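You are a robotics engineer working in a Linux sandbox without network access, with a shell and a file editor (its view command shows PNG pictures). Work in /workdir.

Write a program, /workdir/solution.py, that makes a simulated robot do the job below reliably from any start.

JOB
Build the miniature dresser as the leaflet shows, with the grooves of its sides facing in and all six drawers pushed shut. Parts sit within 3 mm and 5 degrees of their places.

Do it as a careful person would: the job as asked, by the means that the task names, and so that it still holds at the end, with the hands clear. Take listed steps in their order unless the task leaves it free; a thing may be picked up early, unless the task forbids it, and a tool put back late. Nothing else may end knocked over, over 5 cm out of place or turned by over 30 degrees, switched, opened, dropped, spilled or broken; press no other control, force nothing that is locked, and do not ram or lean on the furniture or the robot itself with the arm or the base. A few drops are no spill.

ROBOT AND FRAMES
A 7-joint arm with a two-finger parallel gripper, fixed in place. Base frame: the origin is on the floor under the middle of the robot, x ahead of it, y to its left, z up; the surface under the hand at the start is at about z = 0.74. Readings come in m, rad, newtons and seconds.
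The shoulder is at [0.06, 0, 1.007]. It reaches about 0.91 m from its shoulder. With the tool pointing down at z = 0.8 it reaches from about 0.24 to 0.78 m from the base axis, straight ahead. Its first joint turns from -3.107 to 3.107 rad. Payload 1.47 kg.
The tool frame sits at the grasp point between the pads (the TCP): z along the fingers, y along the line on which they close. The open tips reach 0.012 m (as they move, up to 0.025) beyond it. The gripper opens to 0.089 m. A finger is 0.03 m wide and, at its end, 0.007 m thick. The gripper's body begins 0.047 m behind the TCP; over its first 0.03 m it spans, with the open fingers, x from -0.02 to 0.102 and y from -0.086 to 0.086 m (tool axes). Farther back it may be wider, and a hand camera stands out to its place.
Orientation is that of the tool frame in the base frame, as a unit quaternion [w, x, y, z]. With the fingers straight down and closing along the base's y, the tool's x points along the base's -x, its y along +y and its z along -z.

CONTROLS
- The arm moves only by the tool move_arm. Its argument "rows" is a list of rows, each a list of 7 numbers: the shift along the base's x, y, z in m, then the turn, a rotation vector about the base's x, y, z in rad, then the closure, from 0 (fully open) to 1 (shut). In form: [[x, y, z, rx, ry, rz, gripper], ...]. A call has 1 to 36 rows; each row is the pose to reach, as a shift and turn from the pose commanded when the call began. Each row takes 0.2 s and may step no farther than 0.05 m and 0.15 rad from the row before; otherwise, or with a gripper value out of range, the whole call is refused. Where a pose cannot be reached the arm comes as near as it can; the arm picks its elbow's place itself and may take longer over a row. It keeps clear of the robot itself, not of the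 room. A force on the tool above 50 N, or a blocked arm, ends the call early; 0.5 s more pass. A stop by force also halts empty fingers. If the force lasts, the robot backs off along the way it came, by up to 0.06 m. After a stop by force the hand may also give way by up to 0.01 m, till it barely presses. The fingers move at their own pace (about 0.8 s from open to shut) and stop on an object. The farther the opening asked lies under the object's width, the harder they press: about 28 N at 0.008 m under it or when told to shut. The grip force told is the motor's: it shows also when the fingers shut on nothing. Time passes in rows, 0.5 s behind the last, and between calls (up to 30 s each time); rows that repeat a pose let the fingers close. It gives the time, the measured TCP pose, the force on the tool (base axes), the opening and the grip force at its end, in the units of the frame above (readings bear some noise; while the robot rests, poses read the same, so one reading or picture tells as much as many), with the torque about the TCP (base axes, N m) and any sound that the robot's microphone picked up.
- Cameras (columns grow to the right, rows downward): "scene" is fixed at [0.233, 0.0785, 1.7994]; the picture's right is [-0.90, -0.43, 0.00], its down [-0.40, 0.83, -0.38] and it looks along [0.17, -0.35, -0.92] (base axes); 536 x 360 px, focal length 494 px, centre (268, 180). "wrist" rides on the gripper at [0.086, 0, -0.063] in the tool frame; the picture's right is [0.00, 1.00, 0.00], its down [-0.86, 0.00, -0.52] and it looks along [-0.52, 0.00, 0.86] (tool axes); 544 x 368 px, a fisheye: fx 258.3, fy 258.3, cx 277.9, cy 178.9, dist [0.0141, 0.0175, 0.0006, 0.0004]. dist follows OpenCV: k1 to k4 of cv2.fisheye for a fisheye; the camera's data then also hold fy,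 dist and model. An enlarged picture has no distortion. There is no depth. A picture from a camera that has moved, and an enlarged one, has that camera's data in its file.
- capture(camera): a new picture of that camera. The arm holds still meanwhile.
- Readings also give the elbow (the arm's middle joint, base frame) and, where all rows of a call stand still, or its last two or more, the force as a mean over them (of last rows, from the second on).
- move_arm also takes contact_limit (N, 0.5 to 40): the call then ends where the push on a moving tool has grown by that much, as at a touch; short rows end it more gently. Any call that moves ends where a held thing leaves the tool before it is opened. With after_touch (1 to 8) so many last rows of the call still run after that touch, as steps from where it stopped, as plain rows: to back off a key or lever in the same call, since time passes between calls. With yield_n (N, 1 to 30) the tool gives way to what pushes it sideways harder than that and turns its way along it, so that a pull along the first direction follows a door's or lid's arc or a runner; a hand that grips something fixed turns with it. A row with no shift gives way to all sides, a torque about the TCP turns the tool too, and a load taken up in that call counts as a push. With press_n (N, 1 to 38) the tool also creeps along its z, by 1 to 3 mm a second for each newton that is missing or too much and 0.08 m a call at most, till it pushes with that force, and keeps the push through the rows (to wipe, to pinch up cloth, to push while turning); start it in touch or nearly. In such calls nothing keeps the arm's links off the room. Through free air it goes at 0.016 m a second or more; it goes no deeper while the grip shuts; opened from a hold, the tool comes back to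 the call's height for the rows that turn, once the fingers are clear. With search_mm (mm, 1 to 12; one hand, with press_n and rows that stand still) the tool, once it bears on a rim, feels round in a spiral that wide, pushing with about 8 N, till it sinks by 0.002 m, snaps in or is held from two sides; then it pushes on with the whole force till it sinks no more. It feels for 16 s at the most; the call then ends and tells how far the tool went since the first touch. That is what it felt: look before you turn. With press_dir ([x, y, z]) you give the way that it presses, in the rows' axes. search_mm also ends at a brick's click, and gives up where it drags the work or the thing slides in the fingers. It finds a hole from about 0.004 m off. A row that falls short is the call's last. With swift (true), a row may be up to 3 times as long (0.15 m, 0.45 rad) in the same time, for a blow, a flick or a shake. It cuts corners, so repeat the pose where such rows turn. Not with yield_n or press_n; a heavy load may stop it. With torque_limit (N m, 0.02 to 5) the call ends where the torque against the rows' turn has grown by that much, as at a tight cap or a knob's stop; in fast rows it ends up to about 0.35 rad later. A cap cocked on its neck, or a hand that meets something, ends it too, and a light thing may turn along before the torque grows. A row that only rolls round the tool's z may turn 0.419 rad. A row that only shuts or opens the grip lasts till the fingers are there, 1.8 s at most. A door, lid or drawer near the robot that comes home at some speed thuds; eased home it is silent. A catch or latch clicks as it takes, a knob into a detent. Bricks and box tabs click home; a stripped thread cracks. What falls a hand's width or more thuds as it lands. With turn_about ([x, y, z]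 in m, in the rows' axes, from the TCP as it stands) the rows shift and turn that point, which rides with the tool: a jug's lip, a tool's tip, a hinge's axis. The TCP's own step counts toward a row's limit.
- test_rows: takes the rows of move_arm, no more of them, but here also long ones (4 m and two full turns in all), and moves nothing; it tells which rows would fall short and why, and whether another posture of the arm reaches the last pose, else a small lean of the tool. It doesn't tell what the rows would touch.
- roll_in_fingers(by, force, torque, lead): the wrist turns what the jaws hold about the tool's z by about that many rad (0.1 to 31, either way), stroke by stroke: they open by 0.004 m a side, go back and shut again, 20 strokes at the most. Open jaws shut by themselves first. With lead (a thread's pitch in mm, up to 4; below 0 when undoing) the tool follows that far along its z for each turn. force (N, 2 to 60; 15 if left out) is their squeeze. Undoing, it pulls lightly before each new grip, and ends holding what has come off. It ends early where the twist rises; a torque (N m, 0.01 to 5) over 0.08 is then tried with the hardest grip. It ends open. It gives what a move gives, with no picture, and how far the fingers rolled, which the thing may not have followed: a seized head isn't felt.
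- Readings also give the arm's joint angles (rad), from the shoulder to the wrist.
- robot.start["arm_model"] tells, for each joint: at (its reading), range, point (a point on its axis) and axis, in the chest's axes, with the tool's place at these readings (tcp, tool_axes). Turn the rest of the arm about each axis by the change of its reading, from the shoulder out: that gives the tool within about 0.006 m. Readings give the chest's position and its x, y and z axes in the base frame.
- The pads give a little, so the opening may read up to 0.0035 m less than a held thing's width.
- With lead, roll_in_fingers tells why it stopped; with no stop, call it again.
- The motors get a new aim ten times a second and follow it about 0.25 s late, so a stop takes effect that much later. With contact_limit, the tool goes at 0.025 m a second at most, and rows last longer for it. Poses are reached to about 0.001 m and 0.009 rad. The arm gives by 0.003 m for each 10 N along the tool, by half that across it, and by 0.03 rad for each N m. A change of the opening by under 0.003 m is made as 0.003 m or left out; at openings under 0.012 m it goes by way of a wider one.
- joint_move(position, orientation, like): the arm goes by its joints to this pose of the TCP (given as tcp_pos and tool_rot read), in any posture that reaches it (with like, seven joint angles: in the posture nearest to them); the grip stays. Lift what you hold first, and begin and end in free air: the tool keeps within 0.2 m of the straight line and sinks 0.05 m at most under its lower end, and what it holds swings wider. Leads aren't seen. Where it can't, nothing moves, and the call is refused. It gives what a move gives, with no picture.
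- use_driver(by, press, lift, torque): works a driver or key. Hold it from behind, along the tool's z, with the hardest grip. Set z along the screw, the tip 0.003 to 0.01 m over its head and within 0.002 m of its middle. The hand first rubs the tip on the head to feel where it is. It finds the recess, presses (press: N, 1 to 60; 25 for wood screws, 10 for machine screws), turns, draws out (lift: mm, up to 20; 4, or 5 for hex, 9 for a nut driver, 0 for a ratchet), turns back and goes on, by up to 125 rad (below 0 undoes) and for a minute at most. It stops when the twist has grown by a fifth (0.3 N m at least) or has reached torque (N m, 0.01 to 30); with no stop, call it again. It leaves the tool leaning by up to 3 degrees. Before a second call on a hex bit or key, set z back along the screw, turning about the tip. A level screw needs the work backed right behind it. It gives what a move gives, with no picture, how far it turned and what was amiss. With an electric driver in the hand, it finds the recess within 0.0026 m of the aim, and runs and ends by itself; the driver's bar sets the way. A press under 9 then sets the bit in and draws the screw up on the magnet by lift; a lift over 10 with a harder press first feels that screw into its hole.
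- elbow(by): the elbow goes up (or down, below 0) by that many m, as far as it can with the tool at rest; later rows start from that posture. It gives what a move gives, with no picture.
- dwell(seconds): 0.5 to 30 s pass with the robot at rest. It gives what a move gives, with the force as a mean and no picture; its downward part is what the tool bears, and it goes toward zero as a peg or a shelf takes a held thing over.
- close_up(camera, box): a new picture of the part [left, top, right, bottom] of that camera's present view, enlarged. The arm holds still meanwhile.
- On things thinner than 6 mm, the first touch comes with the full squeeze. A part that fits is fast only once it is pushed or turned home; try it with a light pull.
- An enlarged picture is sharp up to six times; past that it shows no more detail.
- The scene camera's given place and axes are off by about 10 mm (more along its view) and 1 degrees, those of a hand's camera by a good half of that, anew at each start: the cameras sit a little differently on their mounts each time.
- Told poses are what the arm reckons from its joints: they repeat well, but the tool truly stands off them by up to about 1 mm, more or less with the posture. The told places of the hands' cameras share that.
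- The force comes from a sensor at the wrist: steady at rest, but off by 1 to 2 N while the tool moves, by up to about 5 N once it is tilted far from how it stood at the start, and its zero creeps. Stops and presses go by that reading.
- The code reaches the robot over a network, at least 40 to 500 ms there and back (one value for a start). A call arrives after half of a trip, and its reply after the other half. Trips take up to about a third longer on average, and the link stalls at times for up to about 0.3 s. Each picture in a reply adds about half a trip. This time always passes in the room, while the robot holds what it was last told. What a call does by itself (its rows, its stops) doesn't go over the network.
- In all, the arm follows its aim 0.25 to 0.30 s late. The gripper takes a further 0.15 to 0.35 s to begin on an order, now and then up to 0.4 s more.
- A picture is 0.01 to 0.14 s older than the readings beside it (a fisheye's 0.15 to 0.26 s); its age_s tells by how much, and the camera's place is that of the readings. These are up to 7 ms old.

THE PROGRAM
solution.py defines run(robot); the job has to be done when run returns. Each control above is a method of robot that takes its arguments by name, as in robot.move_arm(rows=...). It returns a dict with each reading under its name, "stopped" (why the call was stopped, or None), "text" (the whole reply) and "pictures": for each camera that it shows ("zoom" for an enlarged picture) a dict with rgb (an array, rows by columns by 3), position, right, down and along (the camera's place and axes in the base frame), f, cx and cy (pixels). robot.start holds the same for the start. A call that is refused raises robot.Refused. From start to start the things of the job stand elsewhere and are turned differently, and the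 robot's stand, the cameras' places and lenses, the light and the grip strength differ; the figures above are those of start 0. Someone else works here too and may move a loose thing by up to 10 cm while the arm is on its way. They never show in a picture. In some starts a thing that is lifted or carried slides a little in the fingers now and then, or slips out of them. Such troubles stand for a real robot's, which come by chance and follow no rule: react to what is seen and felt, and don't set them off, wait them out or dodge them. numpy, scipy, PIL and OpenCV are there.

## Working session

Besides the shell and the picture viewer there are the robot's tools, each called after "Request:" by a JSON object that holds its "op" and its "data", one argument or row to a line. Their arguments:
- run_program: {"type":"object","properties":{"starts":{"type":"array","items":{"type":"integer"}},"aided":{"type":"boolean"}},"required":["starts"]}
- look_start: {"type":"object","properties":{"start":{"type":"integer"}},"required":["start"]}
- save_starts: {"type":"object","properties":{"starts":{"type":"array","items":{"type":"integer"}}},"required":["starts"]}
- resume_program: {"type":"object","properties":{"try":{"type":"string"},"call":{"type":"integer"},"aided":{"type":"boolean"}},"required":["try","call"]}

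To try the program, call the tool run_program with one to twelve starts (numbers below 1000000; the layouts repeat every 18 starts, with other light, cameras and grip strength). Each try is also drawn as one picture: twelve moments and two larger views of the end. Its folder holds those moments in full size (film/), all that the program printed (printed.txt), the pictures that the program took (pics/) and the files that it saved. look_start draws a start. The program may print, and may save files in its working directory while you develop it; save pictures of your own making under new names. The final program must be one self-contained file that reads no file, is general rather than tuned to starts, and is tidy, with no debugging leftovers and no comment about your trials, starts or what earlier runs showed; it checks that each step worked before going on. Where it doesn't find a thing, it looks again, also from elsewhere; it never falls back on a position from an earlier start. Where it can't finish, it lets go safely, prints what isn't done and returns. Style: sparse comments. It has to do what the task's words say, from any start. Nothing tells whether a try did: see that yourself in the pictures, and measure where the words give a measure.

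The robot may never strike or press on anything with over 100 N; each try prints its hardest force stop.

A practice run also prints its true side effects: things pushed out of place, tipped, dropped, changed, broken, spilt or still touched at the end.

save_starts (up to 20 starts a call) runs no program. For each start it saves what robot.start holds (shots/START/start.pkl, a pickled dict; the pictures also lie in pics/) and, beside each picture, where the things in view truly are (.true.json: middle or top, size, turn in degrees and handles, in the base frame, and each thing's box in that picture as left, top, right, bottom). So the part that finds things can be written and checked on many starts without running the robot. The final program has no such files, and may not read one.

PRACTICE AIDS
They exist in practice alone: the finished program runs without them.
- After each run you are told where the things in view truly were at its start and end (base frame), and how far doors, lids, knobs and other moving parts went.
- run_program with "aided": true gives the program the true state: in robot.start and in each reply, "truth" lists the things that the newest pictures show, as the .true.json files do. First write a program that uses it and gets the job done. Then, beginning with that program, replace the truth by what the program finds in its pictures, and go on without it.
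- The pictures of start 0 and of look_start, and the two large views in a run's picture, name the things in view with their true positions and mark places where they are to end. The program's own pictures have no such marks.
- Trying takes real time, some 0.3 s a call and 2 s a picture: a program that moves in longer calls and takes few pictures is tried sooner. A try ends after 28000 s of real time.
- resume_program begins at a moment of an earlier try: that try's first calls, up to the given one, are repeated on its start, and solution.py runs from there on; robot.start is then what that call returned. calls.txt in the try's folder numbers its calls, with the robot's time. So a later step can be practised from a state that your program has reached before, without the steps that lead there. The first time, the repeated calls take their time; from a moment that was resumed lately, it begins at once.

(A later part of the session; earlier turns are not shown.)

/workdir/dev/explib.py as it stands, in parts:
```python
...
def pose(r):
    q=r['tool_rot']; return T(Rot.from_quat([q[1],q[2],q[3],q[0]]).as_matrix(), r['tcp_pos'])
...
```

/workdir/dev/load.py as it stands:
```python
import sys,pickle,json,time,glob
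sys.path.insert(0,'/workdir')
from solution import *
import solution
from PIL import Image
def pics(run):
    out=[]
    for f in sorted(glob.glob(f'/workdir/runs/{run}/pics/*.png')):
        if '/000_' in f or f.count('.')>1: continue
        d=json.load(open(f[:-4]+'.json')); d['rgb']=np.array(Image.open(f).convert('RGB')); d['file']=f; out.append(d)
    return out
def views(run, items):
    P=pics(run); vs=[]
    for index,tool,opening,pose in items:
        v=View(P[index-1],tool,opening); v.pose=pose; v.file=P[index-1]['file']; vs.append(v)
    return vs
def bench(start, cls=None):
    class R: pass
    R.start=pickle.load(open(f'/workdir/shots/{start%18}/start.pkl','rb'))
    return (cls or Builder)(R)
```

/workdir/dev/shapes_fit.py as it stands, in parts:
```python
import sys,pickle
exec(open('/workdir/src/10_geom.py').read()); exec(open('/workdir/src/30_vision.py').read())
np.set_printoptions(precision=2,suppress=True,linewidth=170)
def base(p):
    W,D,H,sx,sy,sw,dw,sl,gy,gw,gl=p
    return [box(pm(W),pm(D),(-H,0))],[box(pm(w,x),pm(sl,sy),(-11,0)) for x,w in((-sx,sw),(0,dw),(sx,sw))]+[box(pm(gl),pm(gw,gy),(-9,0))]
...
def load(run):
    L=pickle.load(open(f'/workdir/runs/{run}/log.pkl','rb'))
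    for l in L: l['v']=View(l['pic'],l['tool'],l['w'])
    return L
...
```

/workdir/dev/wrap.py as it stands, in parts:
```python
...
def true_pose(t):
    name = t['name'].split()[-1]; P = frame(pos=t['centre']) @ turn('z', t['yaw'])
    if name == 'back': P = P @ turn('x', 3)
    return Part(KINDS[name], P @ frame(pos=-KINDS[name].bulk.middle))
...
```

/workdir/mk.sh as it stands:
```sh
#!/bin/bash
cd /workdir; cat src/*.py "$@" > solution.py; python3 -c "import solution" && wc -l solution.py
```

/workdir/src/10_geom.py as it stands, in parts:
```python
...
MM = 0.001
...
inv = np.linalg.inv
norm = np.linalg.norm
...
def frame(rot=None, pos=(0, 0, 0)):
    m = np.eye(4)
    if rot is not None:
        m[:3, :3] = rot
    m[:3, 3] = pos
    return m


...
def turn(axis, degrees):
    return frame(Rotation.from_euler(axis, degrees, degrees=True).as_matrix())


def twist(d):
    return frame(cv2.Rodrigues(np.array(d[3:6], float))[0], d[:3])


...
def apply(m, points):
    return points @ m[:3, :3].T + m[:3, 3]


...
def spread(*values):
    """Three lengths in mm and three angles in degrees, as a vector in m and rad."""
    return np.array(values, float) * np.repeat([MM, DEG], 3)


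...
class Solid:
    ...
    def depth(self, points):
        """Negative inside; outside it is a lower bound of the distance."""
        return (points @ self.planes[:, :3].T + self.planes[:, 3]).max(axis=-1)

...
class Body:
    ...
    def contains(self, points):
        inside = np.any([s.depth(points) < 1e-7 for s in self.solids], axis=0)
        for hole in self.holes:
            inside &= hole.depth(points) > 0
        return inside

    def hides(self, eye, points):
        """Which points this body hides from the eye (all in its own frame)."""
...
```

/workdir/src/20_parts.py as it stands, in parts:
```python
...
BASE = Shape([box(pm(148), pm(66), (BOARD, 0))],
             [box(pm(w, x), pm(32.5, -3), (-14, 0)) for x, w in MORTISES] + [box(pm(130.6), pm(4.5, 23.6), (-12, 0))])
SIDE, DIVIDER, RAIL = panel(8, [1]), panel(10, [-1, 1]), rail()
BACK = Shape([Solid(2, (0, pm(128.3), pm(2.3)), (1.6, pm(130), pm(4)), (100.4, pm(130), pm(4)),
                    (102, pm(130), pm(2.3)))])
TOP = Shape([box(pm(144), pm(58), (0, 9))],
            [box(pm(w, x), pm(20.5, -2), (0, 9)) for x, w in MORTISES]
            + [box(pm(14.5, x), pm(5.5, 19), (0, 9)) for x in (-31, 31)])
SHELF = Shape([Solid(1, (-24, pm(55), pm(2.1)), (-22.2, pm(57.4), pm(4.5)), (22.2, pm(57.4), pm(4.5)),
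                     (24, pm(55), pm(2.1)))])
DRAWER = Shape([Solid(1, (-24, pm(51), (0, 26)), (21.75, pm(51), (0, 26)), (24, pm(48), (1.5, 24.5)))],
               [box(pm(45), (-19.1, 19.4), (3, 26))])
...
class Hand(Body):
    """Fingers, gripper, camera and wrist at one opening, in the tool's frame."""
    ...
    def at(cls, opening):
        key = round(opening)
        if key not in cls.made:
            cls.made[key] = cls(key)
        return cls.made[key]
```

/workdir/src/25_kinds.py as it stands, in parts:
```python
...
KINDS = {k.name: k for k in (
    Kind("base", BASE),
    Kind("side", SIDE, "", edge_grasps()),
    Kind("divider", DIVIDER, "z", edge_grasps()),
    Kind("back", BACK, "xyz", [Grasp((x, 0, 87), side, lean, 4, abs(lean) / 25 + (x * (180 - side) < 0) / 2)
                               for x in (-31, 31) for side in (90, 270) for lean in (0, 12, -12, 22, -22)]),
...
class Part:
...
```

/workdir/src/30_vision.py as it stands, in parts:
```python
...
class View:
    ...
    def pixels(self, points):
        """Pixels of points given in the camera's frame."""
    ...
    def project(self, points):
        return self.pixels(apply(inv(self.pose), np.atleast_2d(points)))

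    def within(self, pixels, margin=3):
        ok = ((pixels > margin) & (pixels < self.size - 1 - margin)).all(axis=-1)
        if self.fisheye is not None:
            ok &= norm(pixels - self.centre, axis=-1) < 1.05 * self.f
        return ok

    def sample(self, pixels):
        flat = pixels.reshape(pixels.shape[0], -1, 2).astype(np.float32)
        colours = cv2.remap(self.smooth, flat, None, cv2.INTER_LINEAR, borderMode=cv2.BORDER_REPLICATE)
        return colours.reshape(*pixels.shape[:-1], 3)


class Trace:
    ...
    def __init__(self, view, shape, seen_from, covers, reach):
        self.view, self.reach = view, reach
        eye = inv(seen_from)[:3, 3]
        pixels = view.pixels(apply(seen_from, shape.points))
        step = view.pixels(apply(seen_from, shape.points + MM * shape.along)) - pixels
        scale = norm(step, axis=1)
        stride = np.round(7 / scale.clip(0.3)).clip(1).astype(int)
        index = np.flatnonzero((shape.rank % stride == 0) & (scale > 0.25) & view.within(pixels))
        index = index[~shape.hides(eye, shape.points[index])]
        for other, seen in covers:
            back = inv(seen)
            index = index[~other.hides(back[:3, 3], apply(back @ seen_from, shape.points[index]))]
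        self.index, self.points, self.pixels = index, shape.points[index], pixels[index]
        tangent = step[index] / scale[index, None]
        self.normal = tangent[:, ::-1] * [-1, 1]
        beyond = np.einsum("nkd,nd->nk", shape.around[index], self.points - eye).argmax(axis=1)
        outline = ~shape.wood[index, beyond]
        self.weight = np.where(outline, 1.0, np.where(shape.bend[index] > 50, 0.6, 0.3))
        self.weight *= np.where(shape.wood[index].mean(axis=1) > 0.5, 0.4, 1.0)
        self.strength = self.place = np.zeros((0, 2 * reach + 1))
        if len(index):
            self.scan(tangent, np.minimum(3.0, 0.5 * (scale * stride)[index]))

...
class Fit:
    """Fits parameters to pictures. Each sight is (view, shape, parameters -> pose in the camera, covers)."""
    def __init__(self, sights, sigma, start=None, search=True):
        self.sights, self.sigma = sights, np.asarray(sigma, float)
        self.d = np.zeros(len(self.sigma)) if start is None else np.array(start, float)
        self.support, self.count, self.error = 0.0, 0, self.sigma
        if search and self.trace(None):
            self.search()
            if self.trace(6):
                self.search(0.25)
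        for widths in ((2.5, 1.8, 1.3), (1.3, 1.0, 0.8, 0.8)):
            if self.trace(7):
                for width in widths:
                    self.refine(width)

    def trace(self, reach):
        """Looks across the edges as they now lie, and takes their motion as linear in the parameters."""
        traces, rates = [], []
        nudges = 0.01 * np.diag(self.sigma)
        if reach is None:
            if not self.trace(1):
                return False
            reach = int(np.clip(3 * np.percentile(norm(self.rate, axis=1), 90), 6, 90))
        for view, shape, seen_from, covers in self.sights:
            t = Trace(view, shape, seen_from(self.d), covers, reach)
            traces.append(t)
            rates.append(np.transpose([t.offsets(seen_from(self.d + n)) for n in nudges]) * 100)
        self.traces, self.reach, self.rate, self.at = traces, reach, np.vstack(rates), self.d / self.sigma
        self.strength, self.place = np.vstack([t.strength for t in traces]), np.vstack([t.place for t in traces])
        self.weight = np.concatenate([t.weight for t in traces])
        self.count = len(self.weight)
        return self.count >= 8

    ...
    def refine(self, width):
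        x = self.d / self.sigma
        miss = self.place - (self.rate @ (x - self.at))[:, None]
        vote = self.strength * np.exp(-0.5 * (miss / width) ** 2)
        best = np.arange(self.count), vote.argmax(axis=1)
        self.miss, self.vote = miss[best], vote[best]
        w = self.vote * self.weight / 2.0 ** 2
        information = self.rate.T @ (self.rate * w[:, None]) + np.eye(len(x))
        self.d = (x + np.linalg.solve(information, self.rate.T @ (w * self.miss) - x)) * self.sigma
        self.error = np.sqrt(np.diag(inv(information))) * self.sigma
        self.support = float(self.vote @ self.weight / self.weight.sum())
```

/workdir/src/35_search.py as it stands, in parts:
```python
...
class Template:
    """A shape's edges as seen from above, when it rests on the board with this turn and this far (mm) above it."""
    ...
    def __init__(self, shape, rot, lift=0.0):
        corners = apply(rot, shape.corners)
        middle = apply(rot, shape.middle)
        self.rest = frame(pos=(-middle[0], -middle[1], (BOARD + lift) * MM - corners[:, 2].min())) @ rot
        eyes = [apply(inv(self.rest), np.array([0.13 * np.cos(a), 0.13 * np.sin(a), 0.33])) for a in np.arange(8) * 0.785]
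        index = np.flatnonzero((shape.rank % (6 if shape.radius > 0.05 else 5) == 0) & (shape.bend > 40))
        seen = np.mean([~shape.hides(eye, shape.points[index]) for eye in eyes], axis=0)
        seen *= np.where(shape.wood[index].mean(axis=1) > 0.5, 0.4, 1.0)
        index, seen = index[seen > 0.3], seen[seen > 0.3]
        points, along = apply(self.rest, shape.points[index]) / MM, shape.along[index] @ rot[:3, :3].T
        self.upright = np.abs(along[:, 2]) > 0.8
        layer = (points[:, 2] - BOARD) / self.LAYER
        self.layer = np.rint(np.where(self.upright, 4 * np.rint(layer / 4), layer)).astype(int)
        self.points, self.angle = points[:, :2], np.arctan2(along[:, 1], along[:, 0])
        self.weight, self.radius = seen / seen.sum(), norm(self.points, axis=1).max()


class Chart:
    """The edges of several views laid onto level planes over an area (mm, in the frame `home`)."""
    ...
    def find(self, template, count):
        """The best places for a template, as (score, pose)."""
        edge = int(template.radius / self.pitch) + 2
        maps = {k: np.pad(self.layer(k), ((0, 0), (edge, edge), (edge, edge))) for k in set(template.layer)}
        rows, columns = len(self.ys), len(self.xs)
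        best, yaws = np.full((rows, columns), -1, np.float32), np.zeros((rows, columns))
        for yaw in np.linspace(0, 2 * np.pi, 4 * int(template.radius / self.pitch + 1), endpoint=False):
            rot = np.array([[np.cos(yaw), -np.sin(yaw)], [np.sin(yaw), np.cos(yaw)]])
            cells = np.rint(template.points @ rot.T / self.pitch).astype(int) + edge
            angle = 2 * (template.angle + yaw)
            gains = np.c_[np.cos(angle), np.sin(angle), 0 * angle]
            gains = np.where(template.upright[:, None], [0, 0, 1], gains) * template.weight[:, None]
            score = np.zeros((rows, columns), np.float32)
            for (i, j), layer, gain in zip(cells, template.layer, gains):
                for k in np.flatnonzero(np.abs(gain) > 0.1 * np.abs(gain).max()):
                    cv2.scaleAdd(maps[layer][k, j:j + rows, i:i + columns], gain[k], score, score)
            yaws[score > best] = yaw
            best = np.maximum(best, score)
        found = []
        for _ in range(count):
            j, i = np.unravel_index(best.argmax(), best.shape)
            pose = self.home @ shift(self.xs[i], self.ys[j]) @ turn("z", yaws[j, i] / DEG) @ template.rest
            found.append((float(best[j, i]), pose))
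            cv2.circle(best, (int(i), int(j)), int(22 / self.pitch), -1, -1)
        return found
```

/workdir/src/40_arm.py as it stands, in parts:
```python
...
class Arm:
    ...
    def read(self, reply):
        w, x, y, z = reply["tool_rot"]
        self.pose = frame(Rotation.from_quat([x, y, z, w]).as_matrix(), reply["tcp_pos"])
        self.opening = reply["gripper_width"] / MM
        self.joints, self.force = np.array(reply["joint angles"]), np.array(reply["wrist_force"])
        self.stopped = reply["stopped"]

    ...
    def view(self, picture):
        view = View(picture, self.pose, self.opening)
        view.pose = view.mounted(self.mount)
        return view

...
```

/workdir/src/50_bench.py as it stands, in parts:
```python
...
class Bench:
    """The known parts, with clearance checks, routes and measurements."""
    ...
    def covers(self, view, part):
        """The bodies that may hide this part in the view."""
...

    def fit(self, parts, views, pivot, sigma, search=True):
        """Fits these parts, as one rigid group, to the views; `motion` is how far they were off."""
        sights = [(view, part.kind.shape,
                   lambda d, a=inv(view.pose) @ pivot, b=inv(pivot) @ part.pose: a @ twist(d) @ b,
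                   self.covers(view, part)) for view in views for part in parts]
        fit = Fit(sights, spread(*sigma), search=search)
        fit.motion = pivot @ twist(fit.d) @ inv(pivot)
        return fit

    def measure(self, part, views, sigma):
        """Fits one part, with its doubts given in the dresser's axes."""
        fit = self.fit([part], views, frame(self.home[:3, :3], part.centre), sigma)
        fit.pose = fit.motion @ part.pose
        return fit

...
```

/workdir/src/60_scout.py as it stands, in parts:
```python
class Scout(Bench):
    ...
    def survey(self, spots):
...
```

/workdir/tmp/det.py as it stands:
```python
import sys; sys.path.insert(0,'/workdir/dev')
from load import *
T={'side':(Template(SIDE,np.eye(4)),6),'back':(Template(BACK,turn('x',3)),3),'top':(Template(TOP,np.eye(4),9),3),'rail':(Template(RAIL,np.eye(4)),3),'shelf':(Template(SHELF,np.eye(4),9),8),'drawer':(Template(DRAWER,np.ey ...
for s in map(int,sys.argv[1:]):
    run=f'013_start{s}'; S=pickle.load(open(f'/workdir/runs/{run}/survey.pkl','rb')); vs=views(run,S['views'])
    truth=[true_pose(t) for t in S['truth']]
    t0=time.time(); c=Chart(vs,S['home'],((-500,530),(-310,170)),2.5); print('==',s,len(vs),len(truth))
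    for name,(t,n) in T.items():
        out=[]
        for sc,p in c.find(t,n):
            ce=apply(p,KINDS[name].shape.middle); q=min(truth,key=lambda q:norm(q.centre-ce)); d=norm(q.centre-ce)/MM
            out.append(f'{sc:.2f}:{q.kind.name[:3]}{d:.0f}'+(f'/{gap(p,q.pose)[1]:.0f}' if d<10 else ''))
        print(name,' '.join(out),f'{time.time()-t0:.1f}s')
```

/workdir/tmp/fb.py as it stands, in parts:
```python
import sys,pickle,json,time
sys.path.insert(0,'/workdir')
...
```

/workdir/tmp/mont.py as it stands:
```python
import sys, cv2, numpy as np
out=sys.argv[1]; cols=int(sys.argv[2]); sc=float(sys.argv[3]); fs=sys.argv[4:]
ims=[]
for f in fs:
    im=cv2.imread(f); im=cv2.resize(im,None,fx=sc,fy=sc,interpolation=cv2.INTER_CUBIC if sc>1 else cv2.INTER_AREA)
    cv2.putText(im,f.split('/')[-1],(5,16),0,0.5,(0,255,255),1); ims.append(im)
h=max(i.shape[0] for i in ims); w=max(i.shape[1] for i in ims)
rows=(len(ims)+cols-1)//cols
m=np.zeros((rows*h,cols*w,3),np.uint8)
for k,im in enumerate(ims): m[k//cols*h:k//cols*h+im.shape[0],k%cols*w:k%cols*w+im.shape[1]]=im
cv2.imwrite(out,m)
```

```bash
cd /workdir && python3 - <<'EOF'
import re
s=open('src/35_search.py').read()
s=s.replace("""        self.weight, self.radius = seen / seen.sum(), norm(self.points, axis=1).max()
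""","""        self.group = np.abs(along).argmax(axis=1)
        totals = np.bincount(self.group, seen, 3)
        self.weight, self.power = seen / totals[self.group], np.sqrt(totals) / np.sqrt(totals).sum()
        self.radius = norm(self.points, axis=1).max()
""")
s=s.replace("""            score = np.zeros((rows, columns), np.float32)
            for (i, j), layer, gain in zip(cells, template.layer, gains):
                for k in np.flatnonzero(np.abs(gain) > 0.1 * np.abs(gain).max()):
                    cv2.scaleAdd(maps[layer][k, j:j + rows, i:i + columns], gain[k], score, score)
""","""            sums = np.zeros((3, rows, columns), np.float32)
            for (i, j), layer, gain, group in zip(cells, template.layer, gains, template.group):
                for k in np.flatnonzero(np.abs(gain) > 0.1 * np.abs(gain).max()):
                    cv2.scaleAdd(maps[layer][k, j:j + rows, i:i + columns], gain[k], sums[group], sums[group])
            score = np.exp(np.tensordot(template.power.astype(np.float32), np.log(sums.clip(0.01)), 1))
""")
open('src/35_search.py','w').write(s)
EOF
./mk.sh dev/wrap.py; python3 tmp/det.py 18 20 21 22 26 31; python3 tmp/fb.py
```

```text
1195 solution.py
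== 18 10 16
side 0.24:div1/0 0.24:sid2/0 0.23:sid1/0 0.20:she58 0.18:bac18 0.18:she135 1.3s
back 0.35:bac49 0.32:bac1/0 0.30:dra56 1.6s
top 0.39:top3/0 0.24:dra137 0.19:she39 2.4s
rail 0.34:rai2/180 0.26:dra42 0.25:bac38 2.7s
shelf 0.39:she2/180 0.35:dra5/179 0.34:she1/180 0.34:dra4/176 0.34:dra3/180 0.33:dra4/3 0.31:she3/6 0.30:she1/180 2.9s
drawer 0.46:dra2/0 0.41:dra1/4 0.39:dra2/176 0.38:dra1/3 0.33:dra2/1 0.29:dra2/5 0.22:she9/90 0.21:she10 0.20:she11 0.20:she15 3.1s
== 20 10 16
side 0.21:sid2/0 0.19:div2/0 0.19:sid2/0 0.18:dra49 0.16:bac9/81 0.16:dra51 1.3s
back 0.31:bac2/4 0.24:dra50 0.23:dra41 1.6s
top 0.33:top2/0 0.23:sid155 0.21:dra111 2.4s
rail 0.28:dra127 0.25:she62 0.25:bac37 2.7s
shelf 0.40:dra3/177 0.34:dra3/179 0.33:she2/0 0.32:dra1/2 0.31:she2/0 0.31:dra3/177 0.30:dra2/178 0.28:she1/180 2.9s
drawer 0.48:dra3/3 0.41:dra2/1 0.40:dra1/2 0.39:dra1/3 0.37:dra2/88 0.31:dra1/2 0.20:she13 0.19:dra138 0.19:she9/0 0.18:she18 3.1s
== 21 10 16
side 0.27:div2/0 0.24:sid1/0 0.23:sid2/0 0.20:she80 0.18:she46 0.18:dra87 1.3s
back 0.46:bac2/0 0.36:she65 0.32:she83 1.5s
top 0.43:top0/0 0.27:dra134 0.19:she41 2.3s
rail 0.31:rai2/180 0.27:bac37 0.27:she46 2.7s
shelf 0.37:dra3/0 0.35:she0/0 0.35:she1/0 0.34:dra3/179 0.33:dra4/0 0.32:dra3/177 0.32:dra2/1 0.32:dra3/1 2.8s
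drawer 0.48:dra2/1 0.46:dra2/0 0.46:dra1/3 0.41:dra2/1 0.41:dra0/1 0.36:dra2/180 0.23:dra77 0.20:she8/0 0.20:she5/0 0.20:she65 3.0s
== 22 10 16
side 0.20:sid1/180 0.20:sid1/0 0.20:div2/180 0.18:bac31 0.18:bac9/91 0.17:dra49 1.3s
back 0.36:bac1/0 0.34:she66 0.31:dra104 1.6s
top 0.33:top2/0 0.23:sid166 0.20:dra189 2.4s
rail 0.31:rai2/180 0.27:bac37 0.25:dra43 2.7s
shelf 0.37:dra6/179 0.34:she2/0 0.33:dra3/1 0.32:dra8/89 0.32:she2/0 0.32:dra7/179 0.31:dra3/1 0.30:dra5/170 2.8s
drawer 0.42:dra2/1 0.40:dra1/1 0.39:dra2/1 0.36:dra5/1 0.35:dra1/2 0.34:dra1/1 0.20:she17 0.19:she12 0.19:sid136 0.19:she22 3.0s
== 26 10 16
side 0.29:sid1/0 0.27:div1/0 0.24:sid0/0 0.19:dra52 0.18:dra43 0.17:bac31 1.3s
back 0.46:bac1/0 0.36:she67 0.33:bac51 1.5s
top 0.42:top1/0 0.29:dra139 0.21:she37 2.3s
rail 0.33:rai0/180 0.28:she47 0.27:dra61 2.6s
shelf 0.41:she1/180 0.38:dra3/175 0.36:dra3/0 0.34:she1/0 0.33:dra3/0 0.33:dra4/86 0.33:she1/180 0.33:dra6/0 2.8s
drawer 0.46:dra2/0 0.45:dra1/178 0.40:dra2/180 0.40:dra2/180 0.40:dra2/176 0.39:dra3/5 0.24:she21 0.22:she65 0.20:she11 0.18:dra92 3.0s
== 31 10 16
side 0.23:sid1/180 0.21:sid1/0 0.21:div1/180 0.18:top133 0.18:bac14 0.18:dra64 1.2s
back 0.37:bac2/0 0.28:dra51 0.27:dra72 1.5s
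top 0.37:top1/0 0.27:dra149 0.21:dra100 2.2s
rail 0.28:rai1/180 0.26:bac37 0.26:dra81 2.5s
shelf 0.39:dra3/178 0.37:dra3/177 0.37:dra5/0 0.36:she1/180 0.35:dra4/180 0.31:she1/180 0.30:dra3/179 0.30:she1/0 2.7s
drawer 0.47:dra1/0 0.47:dra2/178 0.43:dra0/1 0.43:dra3/0 0.41:dra2/0 0.41:dra1/3 0.22:sid209 0.21:she3/0 0.20:she7/0 0.19:dra118 2.9s
236 {np.int64(0), np.int64(4)}
0 0.56:  15/  2 0.39: 176/  6 0.29: 221/  2 0.8s | 0.41:   6/  2 0.29: 171/ 15 0.26:  30/  2 0.8s
1 0.49:  22/  2 0.36: 204/  2 0.34: 215/  2 0.7s | 0.52:   5/  2 0.34: 201/  6 0.32: 176/174 0.8s
2 0.47:   7/  4 0.31: 232/176 0.31: 188/  9 0.8s | 0.38:   9/  0 0.25:  31/  0 0.22: 174/ 17 0.8s
3 0.59:   7/  2 0.44: 214/  2 0.34: 233/178 0.7s | 0.35: 203/  2 0.25:   9/  6 0.23: 219/178 0.8s
4 0.46:  36/  4 0.42: 199/ 13 0.36: 253/  0 0.8s | 0.43:   9/  4 0.27: 240/  0 0.24:  13/176 0.8s
5 0.47:  23/178 0.34: 197/ 11 0.25: 270/178 0.8s | 0.50:   7/  2 0.27: 236/  2 0.24:  73/  2 0.8s
6 0.57:  18/  2 0.43: 153/ 11 0.33: 261/178 0.8s | 0.47:  15/  2 0.32: 194/  2 0.27: 166/174 0.8s
7 0.44:  31/  4 0.32: 219/  9 0.27: 210/176 0.8s | 0.50:   9/  0 0.24: 392/  9 0.23:  68/  4 0.8s
8 0.56:  25/  2 0.41: 232/178 0.33: 248/109 0.8s | 0.46:  11/  2 0.33: 212/  2 0.29: 189/178 0.9s
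9 0.58:  21/  2 0.45: 162/ 11 0.33: 228/178 0.8s | 0.50:   5/  2 0.36: 190/  2 0.34: 169/178 0.8s
10 0.49:  14/  2 0.37: 159/  6 0.28: 236/178 0.8s | 0.45:   4/  2 0.27: 179/ 11 0.24: 148/165 0.8s
11 0.54:  17/  2 0.34: 162/178 0.29: 195/178 0.8s | 0.33:  13/  2 0.30: 188/  2 0.30: 159/169 0.8s
12 0.50:  36/  2 0.37: 216/174 0.32:  17/178 0.8s | 0.47:   6/  2 0.27: 174/178 0.22: 196/  2 0.8s
13 0.53:  32/  4 0.37: 218/  9 0.31: 216/  0 0.8s | 0.48:  10/  0 0.30:  26/180 0.25: 306/180 0.8s
14 0.55:  21/  2 0.43: 192/  6 0.32: 249/  2 0.8s | 0.52:  11/  2 0.37: 200/  2 0.32: 177/178 0.8s
15 0.58:   3/  2 0.36: 212/ 11 0.33: 202/178 0.8s | 0.53:   9/  2 0.33: 226/  2 0.23:  14/178 0.8s
16 0.50:  15/  4 0.40: 162/  9 0.31: 257/ 47 0.8s | 0.44:   6/  4 0.36: 186/  9 0.29: 247/176 0.8s
17 0.41:  13/  2 0.39: 237/178 0.27: 239/178 0.8s | 0.34: 197/  2 0.33:  10/  2 0.21: 379/  2 0.8s
```

```bash
cd /workdir && cat > tmp/det2.py <<'EOF'
import sys; sys.path.insert(0,'/workdir/dev')
from load import *
Bench.fit=solution._fit
T={'top':(Template(TOP,np.eye(4),9),3),'drawer':(Template(DRAWER,np.eye(4)),9),'shelf':(Template(SHELF,np.eye(4),9),12),'side':(Template(SIDE,np.eye(4)),6),'back':(Template(BACK,turn('x',3)),4),'rail':(Template(RAIL,np.eye(4)),6)}
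for s in map(int,sys.argv[1:]):
    run=f'013_start{s}'; S=pickle.load(open(f'/workdir/runs/{run}/survey.pkl','rb')); vs=views(run,S['views'])
    truth=[true_pose(t) for t in S['truth']]; b=bench(s); b.base.pose=S['home']
    t0=time.time(); c=Chart(vs,S['home'],((-500,530),(-310,170)),2.5); print('==',s,len(vs),len(truth))
    for name,(t,n) in T.items():
        out=[]
        for sc,p in c.find(t,n):
            part=Part(KINDS[name],p); seeing=[v for v in vs if v.within(v.project(part.corners)).mean()>0.5]
            if not seeing: out.append('--'); continue
            f=b.measure(part,seeing,(2,2,1.5,1.5,1.5,3))
            ce=apply(f.pose,KINDS[name].shape.middle); q=min(truth,key=lambda q:norm(q.centre-ce)); d=norm(q.centre-ce)/MM
            out.append(f'{sc:.2f},{f.support:.2f}({len(seeing)}):{q.kind.name[:3]}{d:.0f}')
        print(name,' '.join(out),f'{time.time()-t0:.1f}s')
EOF
python3 tmp/det2.py 18 20 21 22 26 31
```

```text
== 18 10 16
top 0.39,0.72(1):top1 0.24,0.46(2):dra138 0.19,0.26(2):she38 1.3s
drawer 0.46,0.81(2):dra1 0.41,0.84(2):dra1 0.39,0.73(3):dra1 0.38,0.71(5):dra2 0.33,0.84(2):dra1 0.29,0.44(2):dra2 0.22,0.31(3):she10 0.21,0.28(2):she9 0.20,0.25(4):she9 2.2s
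shelf 0.39,0.73(2):she1 0.35,0.66(1):dra4 0.34,0.65(2):she1 0.34,0.53(1):dra5 0.34,0.51(2):dra6 0.33,0.42(2):dra4 0.31,0.61(3):she1 0.30,0.65(2):she3 0.28,0.39(2):dra9 0.27,0.36(2):dra2 0.27,0.41(2):she23 0.25,0.25(2):she20 2.9s
side 0.24,0.49(4):div1 0.24,0.64(4):sid2 0.23,0.65(2):sid1 0.20,0.38(1):she58 0.18,0.34(2):bac19 0.18,0.27(1):she134 4.0s
back 0.35,0.41(2):bac50 0.32,0.42(2):bac2 0.30,0.32(2):dra55 0.26,0.31(2):dra61 4.6s
rail 0.34,0.77(2):rai2 0.26,0.65(2):dra43 0.25,0.54(2):bac38 0.24,0.45(2):bac62 0.24,0.31(2):dra57 0.23,0.49(2):bac46 5.1s
== 20 10 16
top 0.33,0.66(2):top1 0.23,0.35(3):sid155 0.21,0.57(1):dra112 1.3s
drawer 0.48,0.65(3):dra2 0.41,0.66(2):dra1 0.40,0.56(5):dra1 0.39,0.65(4):dra1 0.37,0.39(2):dra1 0.31,0.39(2):dra1 0.20,0.22(3):she13 0.19,0.36(1):dra135 0.19,0.21(2):she6 2.1s
shelf 0.40,0.40(3):dra2 0.34,0.48(2):dra4 0.33,0.58(2):she2 0.32,0.43(2):dra2 0.31,0.65(2):she2 0.31,0.42(4):dra2 0.30,0.36(2):dra2 0.28,0.66(2):she2 0.28,0.56(3):she1 0.27,0.39(3):dra3 0.25,0.42(3):she24 0.24,0.50(1):dra136 2.8s
side 0.21,0.56(2):sid1 0.19,0.43(4):div1 0.19,0.49(4):sid1 0.18,0.33(1):dra50 0.16,0.30(2):bac10 0.16,0.24(2):dra50 3.9s
back 0.31,0.43(2):bac0 0.24,0.29(1):dra49 0.23,0.36(2):dra42 0.23,0.26(2):she57 4.5s
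rail 0.28,0.30(1):dra127 0.25,0.32(2):she68 0.25,0.43(2):bac37 0.24,0.77(2):rai1 0.24,0.60(1):dra90 0.23,0.52(2):she46 5.0s
== 21 10 16
top 0.43,0.64(2):top1 0.27,0.47(2):dra135 0.19,0.19(3):she40 1.3s
drawer 0.48,0.61(3):dra1 0.46,0.64(5):dra1 0.46,0.63(4):dra1 0.41,0.79(2):dra1 0.41,0.72(3):dra1 0.36,0.49(2):dra0 0.23,0.22(2):dra78 0.20,0.23(4):she8 0.20,0.34(4):she5 2.2s
shelf 0.37,0.40(2):dra2 0.35,0.57(4):she1 0.35,0.54(4):she1 0.34,0.44(2):dra4 0.33,0.38(4):dra4 0.32,0.44(2):dra5 0.32,0.40(2):dra3 0.32,0.45(3):dra4 0.31,0.56(4):she2 0.30,0.60(4):she1 0.26,0.32(3):she51 0.25,0.37(1):dra83 3.0s
side 0.27,0.50(4):div1 0.24,0.68(2):sid1 0.23,0.52(3):sid1 0.20,0.31(2):she82 0.18,0.15(2):she47 0.18,0.15(1):dra88 4.1s
back 0.46,0.50(2):bac2 0.36,0.56(1):she64 0.32,0.61(1):she85 0.29,0.35(2):dra38 4.6s
rail 0.31,0.74(4):rai1 0.27,0.71(2):bac38 0.27,0.47(3):she47 0.26,0.47(3):she58 0.24,0.17(2):dra116 0.23,0.31(2):she68 5.2s
== 22 10 16
top 0.33,0.62(2):top2 0.23,0.41(2):sid163 0.20,0.62(1):dra190 1.4s
drawer 0.42,0.67(3):dra3 0.40,0.63(2):dra0 0.39,0.65(2):dra1 0.36,0.49(2):dra3 0.35,0.54(4):dra0 0.34,0.52(4):dra1 0.20,0.23(3):she20 0.19,0.29(2):she10 0.19,0.26(4):sid139 2.4s
shelf 0.37,0.37(2):dra8 0.34,0.64(2):she2 0.33,0.47(2):dra3 0.32,0.45(3):dra8 0.32,0.64(2):she2 0.32,0.31(3):dra8 0.31,0.44(2):dra3 0.30,0.28(4):dra5 0.29,0.58(3):she2 0.27,0.47(3):she2 0.25,0.46(1):dra112 0.25,0.48(3):she21 3.2s
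side 0.20,0.34(4):sid2 0.20,0.50(2):sid1 0.20,0.49(3):div0 0.18,0.37(2):bac31 0.18,0.38(2):bac9 0.17,0.64(1):dra49 4.4s
back 0.36,0.47(2):bac1 0.34,0.39(2):she66 0.31,0.42(1):dra105 0.31,0.35(2):she78 5.0s
rail 0.31,0.77(2):rai2 0.27,0.35(2):bac37 0.25,0.24(2):dra41 0.24,0.25(2):she67 0.24,0.27(2):dra125 0.23,0.37(2):she48 5.6s
== 26 10 16
top 0.42,0.62(1):top1 0.29,0.54(2):dra142 0.21,0.27(1):she36 1.4s
drawer 0.46,0.73(4):dra1 0.45,0.78(1):dra1 0.40,0.71(4):dra1 0.40,0.66(2):dra1 0.40,0.69(4):dra1 0.39,0.72(4):dra2 0.24,0.25(2):she22 0.22,0.21(2):she65 0.20,0.27(4):she8 2.3s
shelf 0.41,0.75(2):she1 0.38,0.33(4):dra2 0.36,0.36(4):dra2 0.34,0.64(4):she1 0.33,0.40(4):dra4 0.33,0.42(1):dra5 0.33,0.61(4):she1 0.33,0.42(2):dra6 0.32,0.41(2):she19 0.30,0.50(2):dra6 0.28,0.63(3):she1 0.27,0.36(2):she57 3.1s
side 0.29,0.64(2):sid1 0.27,0.48(4):div2 0.24,0.67(4):sid1 0.19,0.19(2):dra50 0.18,0.22(2):dra43 0.17,0.30(2):bac31 4.3s
back 0.46,0.56(2):bac2 0.36,0.46(1):she67 0.33,0.46(2):bac51 0.30,0.31(2):dra63 4.8s
rail 0.33,0.77(4):rai0 0.28,0.49(2):she47 0.27,0.40(2):dra62 0.27,0.52(2):she59 0.25,0.48(2):she75 0.25,0.33(2):she67 5.4s
== 31 10 16
top 0.37,0.58(2):top2 0.27,0.54(3):dra149 0.21,0.40(2):dra101 1.3s
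drawer 0.47,0.71(4):dra1 0.47,0.59(3):dra1 0.43,0.71(4):dra1 0.43,0.77(3):dra1 0.41,0.73(2):dra2 0.41,0.75(2):dra2 0.22,0.31(2):sid208 0.21,0.36(3):she2 0.20,0.24(2):she8 2.2s
shelf 0.39,0.44(3):dra1 0.37,0.45(2):dra4 0.37,0.48(3):dra3 0.36,0.58(4):she2 0.35,0.39(2):dra1 0.31,0.65(3):she2 0.30,0.38(3):dra3 0.30,0.56(3):she2 0.29,0.60(3):she2 0.28,0.45(2):dra2 0.28,0.41(1):dra120 0.24,0.55(1):dra113 3.0s
side 0.23,0.47(4):sid2 0.21,0.70(2):sid2 0.21,0.49(4):div2 0.18,0.35(1):top135 0.18,0.30(2):bac14 0.18,0.24(1):dra64 4.1s
back 0.37,0.49(2):bac1 0.28,0.37(2):dra50 0.27,0.30(2):dra71 0.27,0.27(2):dra59 4.6s
rail 0.28,0.71(3):rai2 0.26,0.61(2):bac37 0.26,0.48(2):dra81 0.25,0.46(2):dra77 0.25,0.51(2):she50 0.24,0.39(2):dra83 5.1s
```

```bash
cd /workdir && python3 - <<'EOF'
s=open('src/50_bench.py').read()
old=s[s.index("    def fit(self, parts"):s.index("    def measure(")]
new='''    def fit(self, parts, views, pivot, sigma, search=True):
        """Fits these parts, as one rigid group, to the views; `motion` is how far they were off."""
        sigma = np.r_[spread(*sigma), [0.7 * MM] * 2 * len(views) * (len(views) > 1)]
        sights = [(view, part.kind.shape,
                   lambda d, k=6 + 2 * i, a=inv(view.pose) @ pivot, b=inv(pivot) @ part.pose:
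                   frame(pos=np.r_[d[k:k + 2], 0, 0, 0][:3]) @ a @ twist(d) @ b,
                   self.covers(view, part)) for i, view in enumerate(views) for part in parts]
        fit = Fit(sights, sigma, search=search)
        fit.motion = pivot @ twist(fit.d) @ inv(pivot)
        return fit

'''
s=s.replace(old,new); open('src/50_bench.py','w').write(s)
s=open('src/30_vision.py').read()
s=s.replace("""        self.index, self.points, self.pixels = index, shape.points[index], pixels[index]
""","""        self.points, self.pixels = shape.points[index], pixels[index]
        self.group = np.abs(shape.along[index]).argmax(axis=1)
""")
s=s.replace("""        self.support, self.count, self.error = 0.0, 0, self.sigma
""","""        self.support, self.balance, self.evidence, self.count, self.error = 0.0, 0.0, 0.0, 0, self.sigma
""")
s=s.replace("""        self.weight = np.concatenate([t.weight for t in traces])
""","""        self.weight, self.group = np.concatenate([t.weight for t in traces]), np.concatenate([t.group for t in traces])
""")
s=s.replace("""        self.support = float(self.vote @ self.weight / self.weight.sum())
""","""        self.support = float(self.vote @ self.weight / self.weight.sum())
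        self.evidence = float((self.vote - 0.4) @ self.weight)
        votes, totals = (np.bincount(self.group, w, 3) for w in (self.vote * self.weight, self.weight))
        self.balance = float(np.exp(np.log((votes + 0.5) / (totals + 3)).mean()))
""")
open('src/30_vision.py','w').write(s)
s=open('tmp/det2.py').read()
s=s.replace("{f.support:.2f}({len(seeing)})","{f.support:.2f},{f.balance:.2f}({len(seeing)})").replace("{sc:.2f},","").replace("'top':(Template(TOP,np.eye(4),9),3),","'top':(Template(TOP,np.eye(4),9),3),")
open('tmp/det2.py','w').write(s)
EOF
./mk.sh dev/wrap.py; python3 tmp/det2.py 18 20 22 31 | sed 's/0\././g'
```

```text
1201 solution.py
== 18 10 16
top .72,.52(1):top1 .61,.47(2):dra137 .28,.21(2):she37 1.3s
drawer .84,.69(2):dra1 .85,.71(2):dra1 .73,.45(3):dra1 .74,.63(5):dra2 .86,.67(2):dra1 .44,.38(2):dra2 .34,.32(3):she9 .28,.25(2):she8 .28,.26(4):she9 2.2s
shelf .73,.57(2):she1 .66,.39(1):dra4 .69,.54(2):she1 .53,.41(1):dra5 .47,.35(2):dra6 .45,.42(2):dra3 .61,.53(3):she1 .64,.47(2):she1 .43,.39(2):dra9 .36,.27(2):dra2 .44,.44(2):she23 .24,.18(2):she20 2.8s
side .55,.55(4):div1 .73,.70(4):sid2 .68,.61(2):sid1 .38,.15(1):she58 .35,.16(2):bac17 .27,.29(1):she134 3.8s
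back .43,.32(2):bac49 .59,.43(2):bac3 .32,.25(2):dra56 .32,.29(2):dra60 4.4s
rail .77,.49(2):rai2 .64,.30(2):dra43 .80,.45(2):bac38 .61,.50(2):bac62 .32,.18(2):dra57 .71,.31(2):bac46 4.9s
== 20 10 16
top .71,.63(2):top1 .43,.23(3):sid155 .57,.40(1):dra112 1.3s
drawer .77,.67(3):dra2 .75,.58(2):dra1 .68,.58(5):dra2 .79,.68(4):dra1 .44,.37(2):dra1 .46,.34(2):dra2 .21,.17(3):she14 .36,.24(1):dra135 .24,.22(2):she12 2.1s
shelf .43,.37(3):dra2 .48,.40(2):dra3 .66,.46(2):she1 .47,.38(2):dra2 .71,.60(2):she2 .42,.35(4):dra3 .40,.31(2):dra1 .72,.60(2):she1 .62,.51(3):she2 .46,.36(3):dra2 .45,.36(3):she24 .50,.41(1):dra136 2.9s
side .71,.65(2):sid1 .54,.53(4):div0 .69,.66(4):sid1 .33,.29(1):dra50 .30,.15(2):bac9 .48,.36(2):dra51 4.0s
back .52,.52(2):bac1 .29,.16(1):dra49 .29,.21(2):dra42 .27,.19(2):she56 4.6s
rail .30,.28(1):dra127 .34,.22(2):she68 .51,.25(2):bac37 .77,.48(2):rai1 .60,.23(1):dra90 .66,.37(2):she46 5.1s
== 22 10 16
top .69,.64(2):top1 .46,.36(2):sid163 .62,.43(1):dra190 1.3s
drawer .83,.70(3):dra2 .84,.70(2):dra0 .86,.71(2):dra1 .49,.46(2):dra3 .78,.66(4):dra0 .82,.70(4):dra1 .27,.18(3):she16 .27,.26(2):she13 .37,.26(4):sid139 2.4s
shelf .36,.32(2):dra7 .72,.60(2):she2 .50,.43(2):dra3 .45,.40(3):dra8 .64,.54(2):she2 .38,.28(3):dra9 .45,.42(2):dra2 .30,.27(4):dra5 .63,.54(3):she2 .65,.57(3):she2 .46,.43(1):dra112 .49,.50(3):she20 3.2s
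side .57,.56(4):sid1 .76,.70(2):sid1 .57,.55(3):div1 .42,.26(2):bac31 .43,.21(2):bac9 .64,.32(1):dra49 4.4s
back .52,.54(2):bac0 .43,.32(2):she66 .42,.33(1):dra105 .42,.26(2):she77 4.9s
rail .78,.47(2):rai2 .54,.35(2):bac37 .22,.28(2):dra43 .35,.20(2):she67 .31,.20(2):dra125 .43,.28(2):she48 5.5s
== 31 10 16
top .62,.59(2):top2 .55,.42(3):dra149 .40,.32(2):dra102 1.3s
drawer .75,.66(4):dra1 .63,.54(3):dra1 .80,.69(4):dra1 .81,.66(3):dra1 .79,.58(2):dra2 .75,.64(2):dra2 .35,.27(2):sid210 .36,.31(3):she2 .35,.30(2):she2 2.2s
shelf .46,.42(3):dra4 .50,.37(2):dra3 .51,.44(3):dra3 .63,.47(4):she1 .42,.35(2):dra3 .67,.58(3):she2 .39,.37(3):dra3 .59,.42(3):she2 .63,.52(3):she2 .49,.36(2):dra2 .41,.36(1):dra120 .55,.50(1):dra113 3.0s
side .54,.55(4):sid1 .72,.65(2):sid1 .54,.51(4):div2 .35,.30(1):top135 .37,.19(2):bac15 .24,.15(1):dra64 4.1s
back .58,.51(2):bac2 .39,.29(2):dra50 .34,.28(2):dra70 .27,.14(2):dra58 4.7s
rail .77,.53(3):rai2 .76,.43(2):bac37 .38,.23(2):dra81 .52,.12(2):dra77 .51,.36(2):she50 .49,.27(2):dra83 5.2s
```

```bash
cd /workdir && python3 tmp/mont.py tmp/m.jpg 6 0.5 $(for i in $(seq 0 17); do echo shots/$i/pics/000_wrist.png; done); cd runs; python3 ../tmp/mont.py ../tmp/m2.jpg 6 0.5 $(for s in 20 22 31; do ls 013_start$s/pics/*_zoom.png | tail -10 | sed -n '1p;2p;4p;6p;7p;9p'; done)
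```

```text
(no output)
```

View /workdir/tmp/m.jpg

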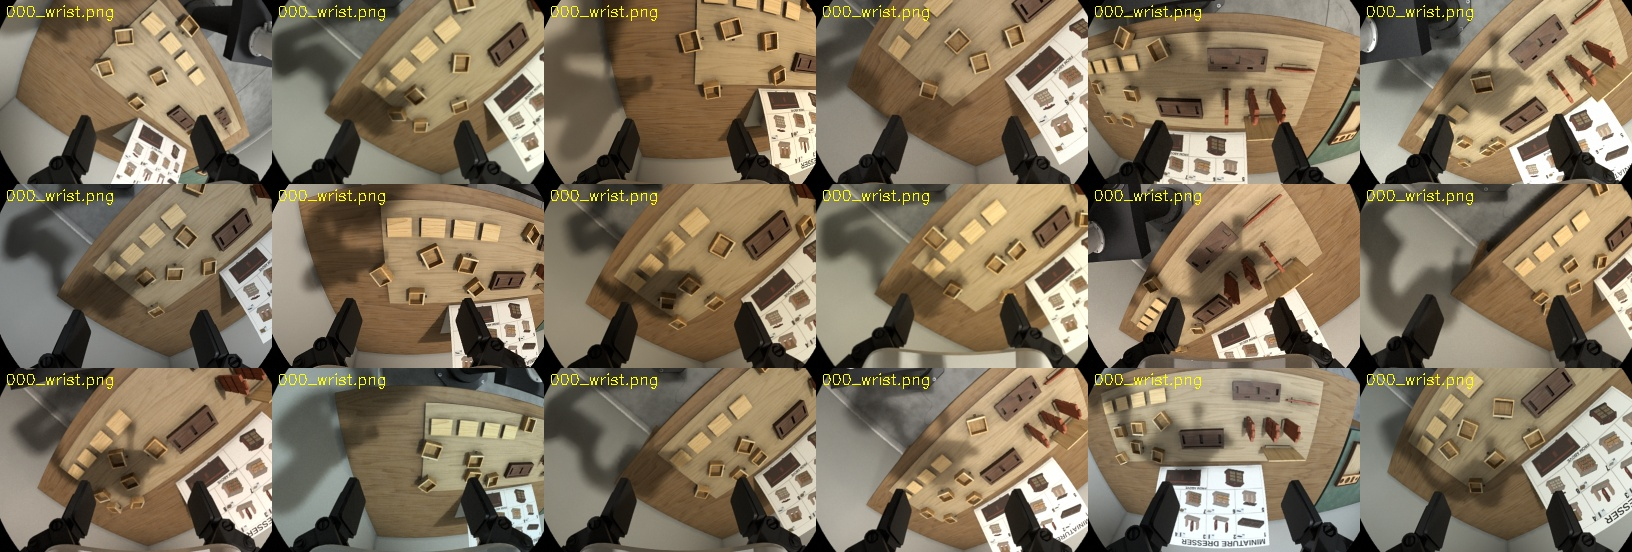

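View /workdir/tmp/m2.jpg

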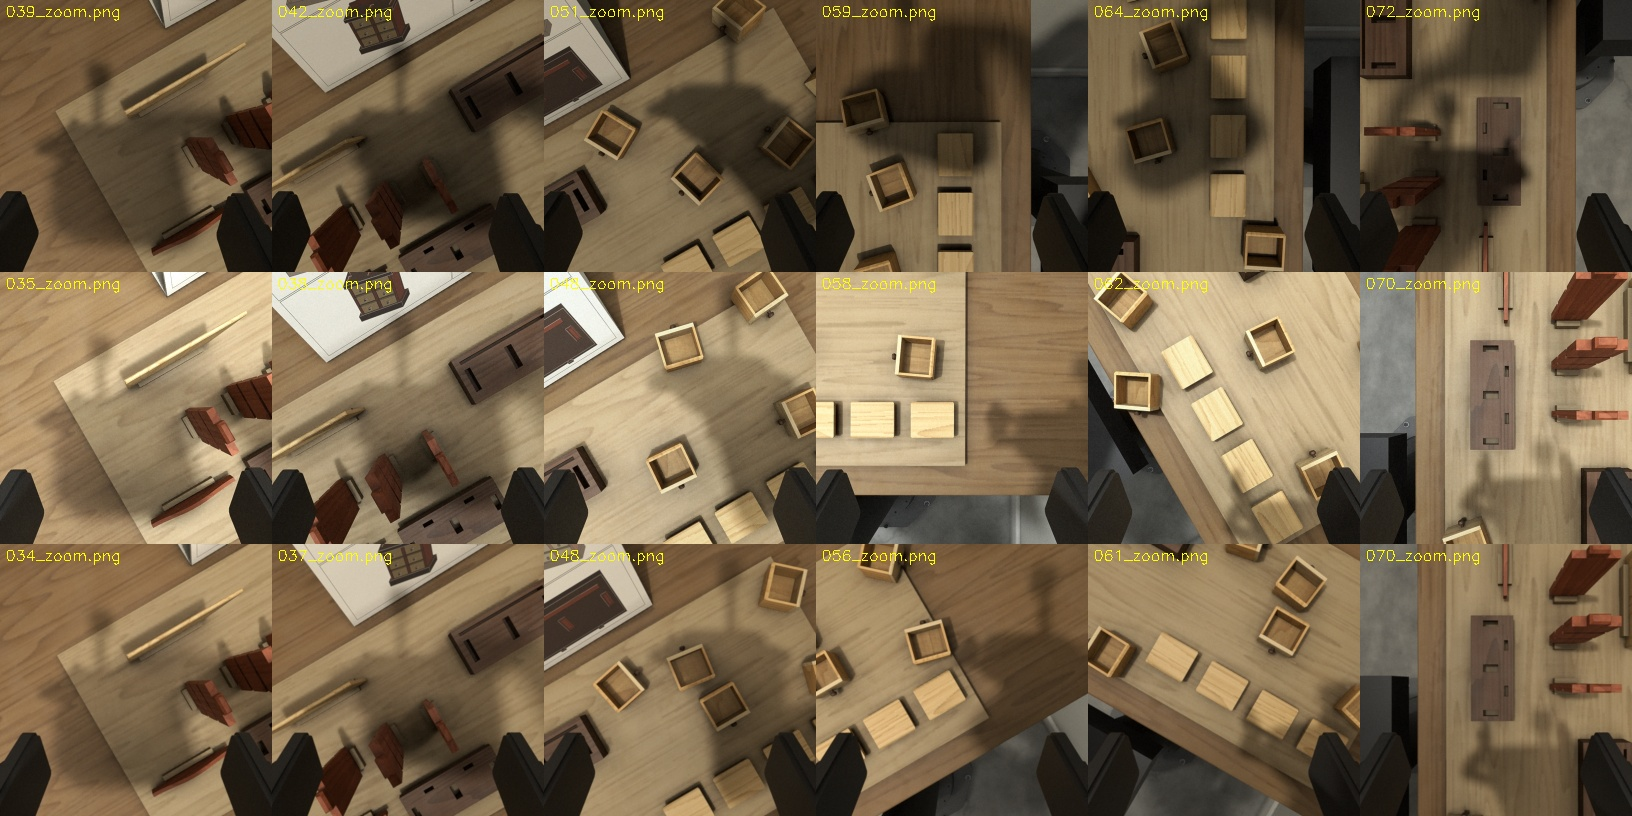

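```bash
cd /workdir && cat > tmp/hue.py <<'EOF'
import sys; sys.path.insert(0,'/workdir/dev')
from load import *
Bench.fit=solution._fit
def hue(vs,pts,covers=None):
    cs=[]
    for v in vs:
        px=v.project(pts); ok=v.within(px)
        back=inv(v.tool); ok&=~Hand.at(v.opening).fingers.hides(apply(back,v.pose[:3,3]),apply(back,pts))
        if ok.any(): cs.append(v.sample(px[ok][:,None])[:,0])
    if not cs: return np.zeros(2),np.zeros(2)
    c=np.log(np.vstack(cs)+4); h=np.c_[c[:,0]-c[:,1],c[:,1]-c[:,2]]
    return np.median(h,axis=0),np.percentile(h,80,axis=0)-np.percentile(h,20,axis=0)
rng=np.random.default_rng(0)
def inner(shape):
    p=shape.low+(shape.high-shape.low)*rng.random((3000,3)); p=p[shape.contains(p)]
    return p[np.min([s.depth(p) for s in shape.solids],axis=0)<-0.0015][:150]
for s in map(int,sys.argv[1:]):
    run=f'013_start{s}'; S=pickle.load(open(f'/workdir/runs/{run}/survey.pkl','rb')); vs=views(run,S['views']); H=S['home']
    truth=[true_pose(t) for t in S['truth']]
    ref,sp=hue(vs,apply(H,(rng.random((500,3))*[800,300,0]+[-400,-215,-20])*MM)); print('==',s,ref,sp)
    print(' table',hue(vs,apply(H,(rng.random((500,3))*[80,300,0]+[450,-215,-29])*MM))[0]-ref,'floor',hue(vs,apply(H,(rng.random((500,3))*[800,30,0]+[-400,-310,-29])*MM))[0]-ref,'base',hue(vs,apply(H,inner(BASE)))[0]-ref)
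    for name in KINDS:
        o=[hue(vs,apply(p.pose,inner(p.kind.shape)))[0]-ref for p in truth if p.kind.name==name]
        if o: print(' ',name,*o)
EOF
python3 tmp/hue.py 18 20 21 22 26 31 | sed 's/0\././g'
```

```text
== 18 [.15 .29] [.05 .07]
 table [.1  .09] floor [-.13 -.21] base [ .1  -.07]
  side [.41 .12] [.49 .25]
  divider [.45 .18]
  back [.07 .14]
  top [ .08 -.09]
  shelf [.02 .07] [.02 .07] [.03 .08] [.03 .08]
  drawer [.08 .15] [.1  .17] [.09 .15] [.11 .16] [.09 .15] [.09 .15]
  rail [.36 .04]
== 20 [.17 .32] [.07 .05]
 table [.09 .1 ] floor [-.12 -.22] base [ .1  -.05]
  side [.43 .11] [.47 .22]
  divider [.48 .21]
  back [.07 .14]
  top [ .08 -.09]
  shelf [.02 .07] [.02 .09] [.02 .08] [.03 .11]
  drawer [.1  .17] [.08 .13] [.11 .19] [.1  .17] [.1  .19] [.11 .18]
  rail [.38 .02]
== 21 [.17 .31] [.05 .05]
 table [.09 .08] floor [-.13 -.22] base [ .09 -.07]
  side [.38 .07] [.44 .21]
  divider [.42 .17]
  back [.06 .13]
  top [ .08 -.09]
  shelf [.02 .06] [.02 .07] [.03 .08] [.03 .1 ]
  drawer [.11 .18] [.09 .17] [.09 .14] [.11 .19] [.1  .17] [.1  .17]
  rail [.36 .04]
== 22 [.12 .24] [.06 .07]
 table [.09 .09] floor [-.12 -.2 ] base [ .1  -.06]
  side [.38 .07] [.46 .21]
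  divider [.45 .16]
  back [.07 .14]
  top [ .07 -.09]
  shelf [-.03  .04] [-.    .06] [-.02  .05] [.02 .08]
  drawer [.11 .2 ] [.09 .16] [.08 .14] [.07 .13] [.08 .16] [.07 .14]
  rail [.34 .04]
== 26 [.11 .29] [.07 .06]
 table [.08 .07] floor [-.13 -.23] base [ .09 -.07]
  side [.41 .13] [.43 .15]
  divider [.4  .14]
  back [.07 .12]
  top [ .07 -.1 ]
  shelf [.03 .07] [.02 .07] [.03 .09] [.03 .09]
  drawer [.09 .14] [.09 .14] [.08 .13] [.1  .16] [.09 .16] [.08 .15]
  rail [.36 .02]
== 31 [.17 .31] [.05 .05]
 table [.09 .08] floor [-.13 -.22] base [ .09 -.07]
  side [.39 .07] [.49 .24]
  divider [.45 .18]
  back [.06 .13]
  top [ .07 -.09]
  shelf [.02 .06] [.05 .11] [.02 .07] [.04 .1 ]
  drawer [.08 .13] [.09 .15] [.1  .18] [.09 .15] [.12 .19] [.09 .16]
  rail [.35 .02]
```

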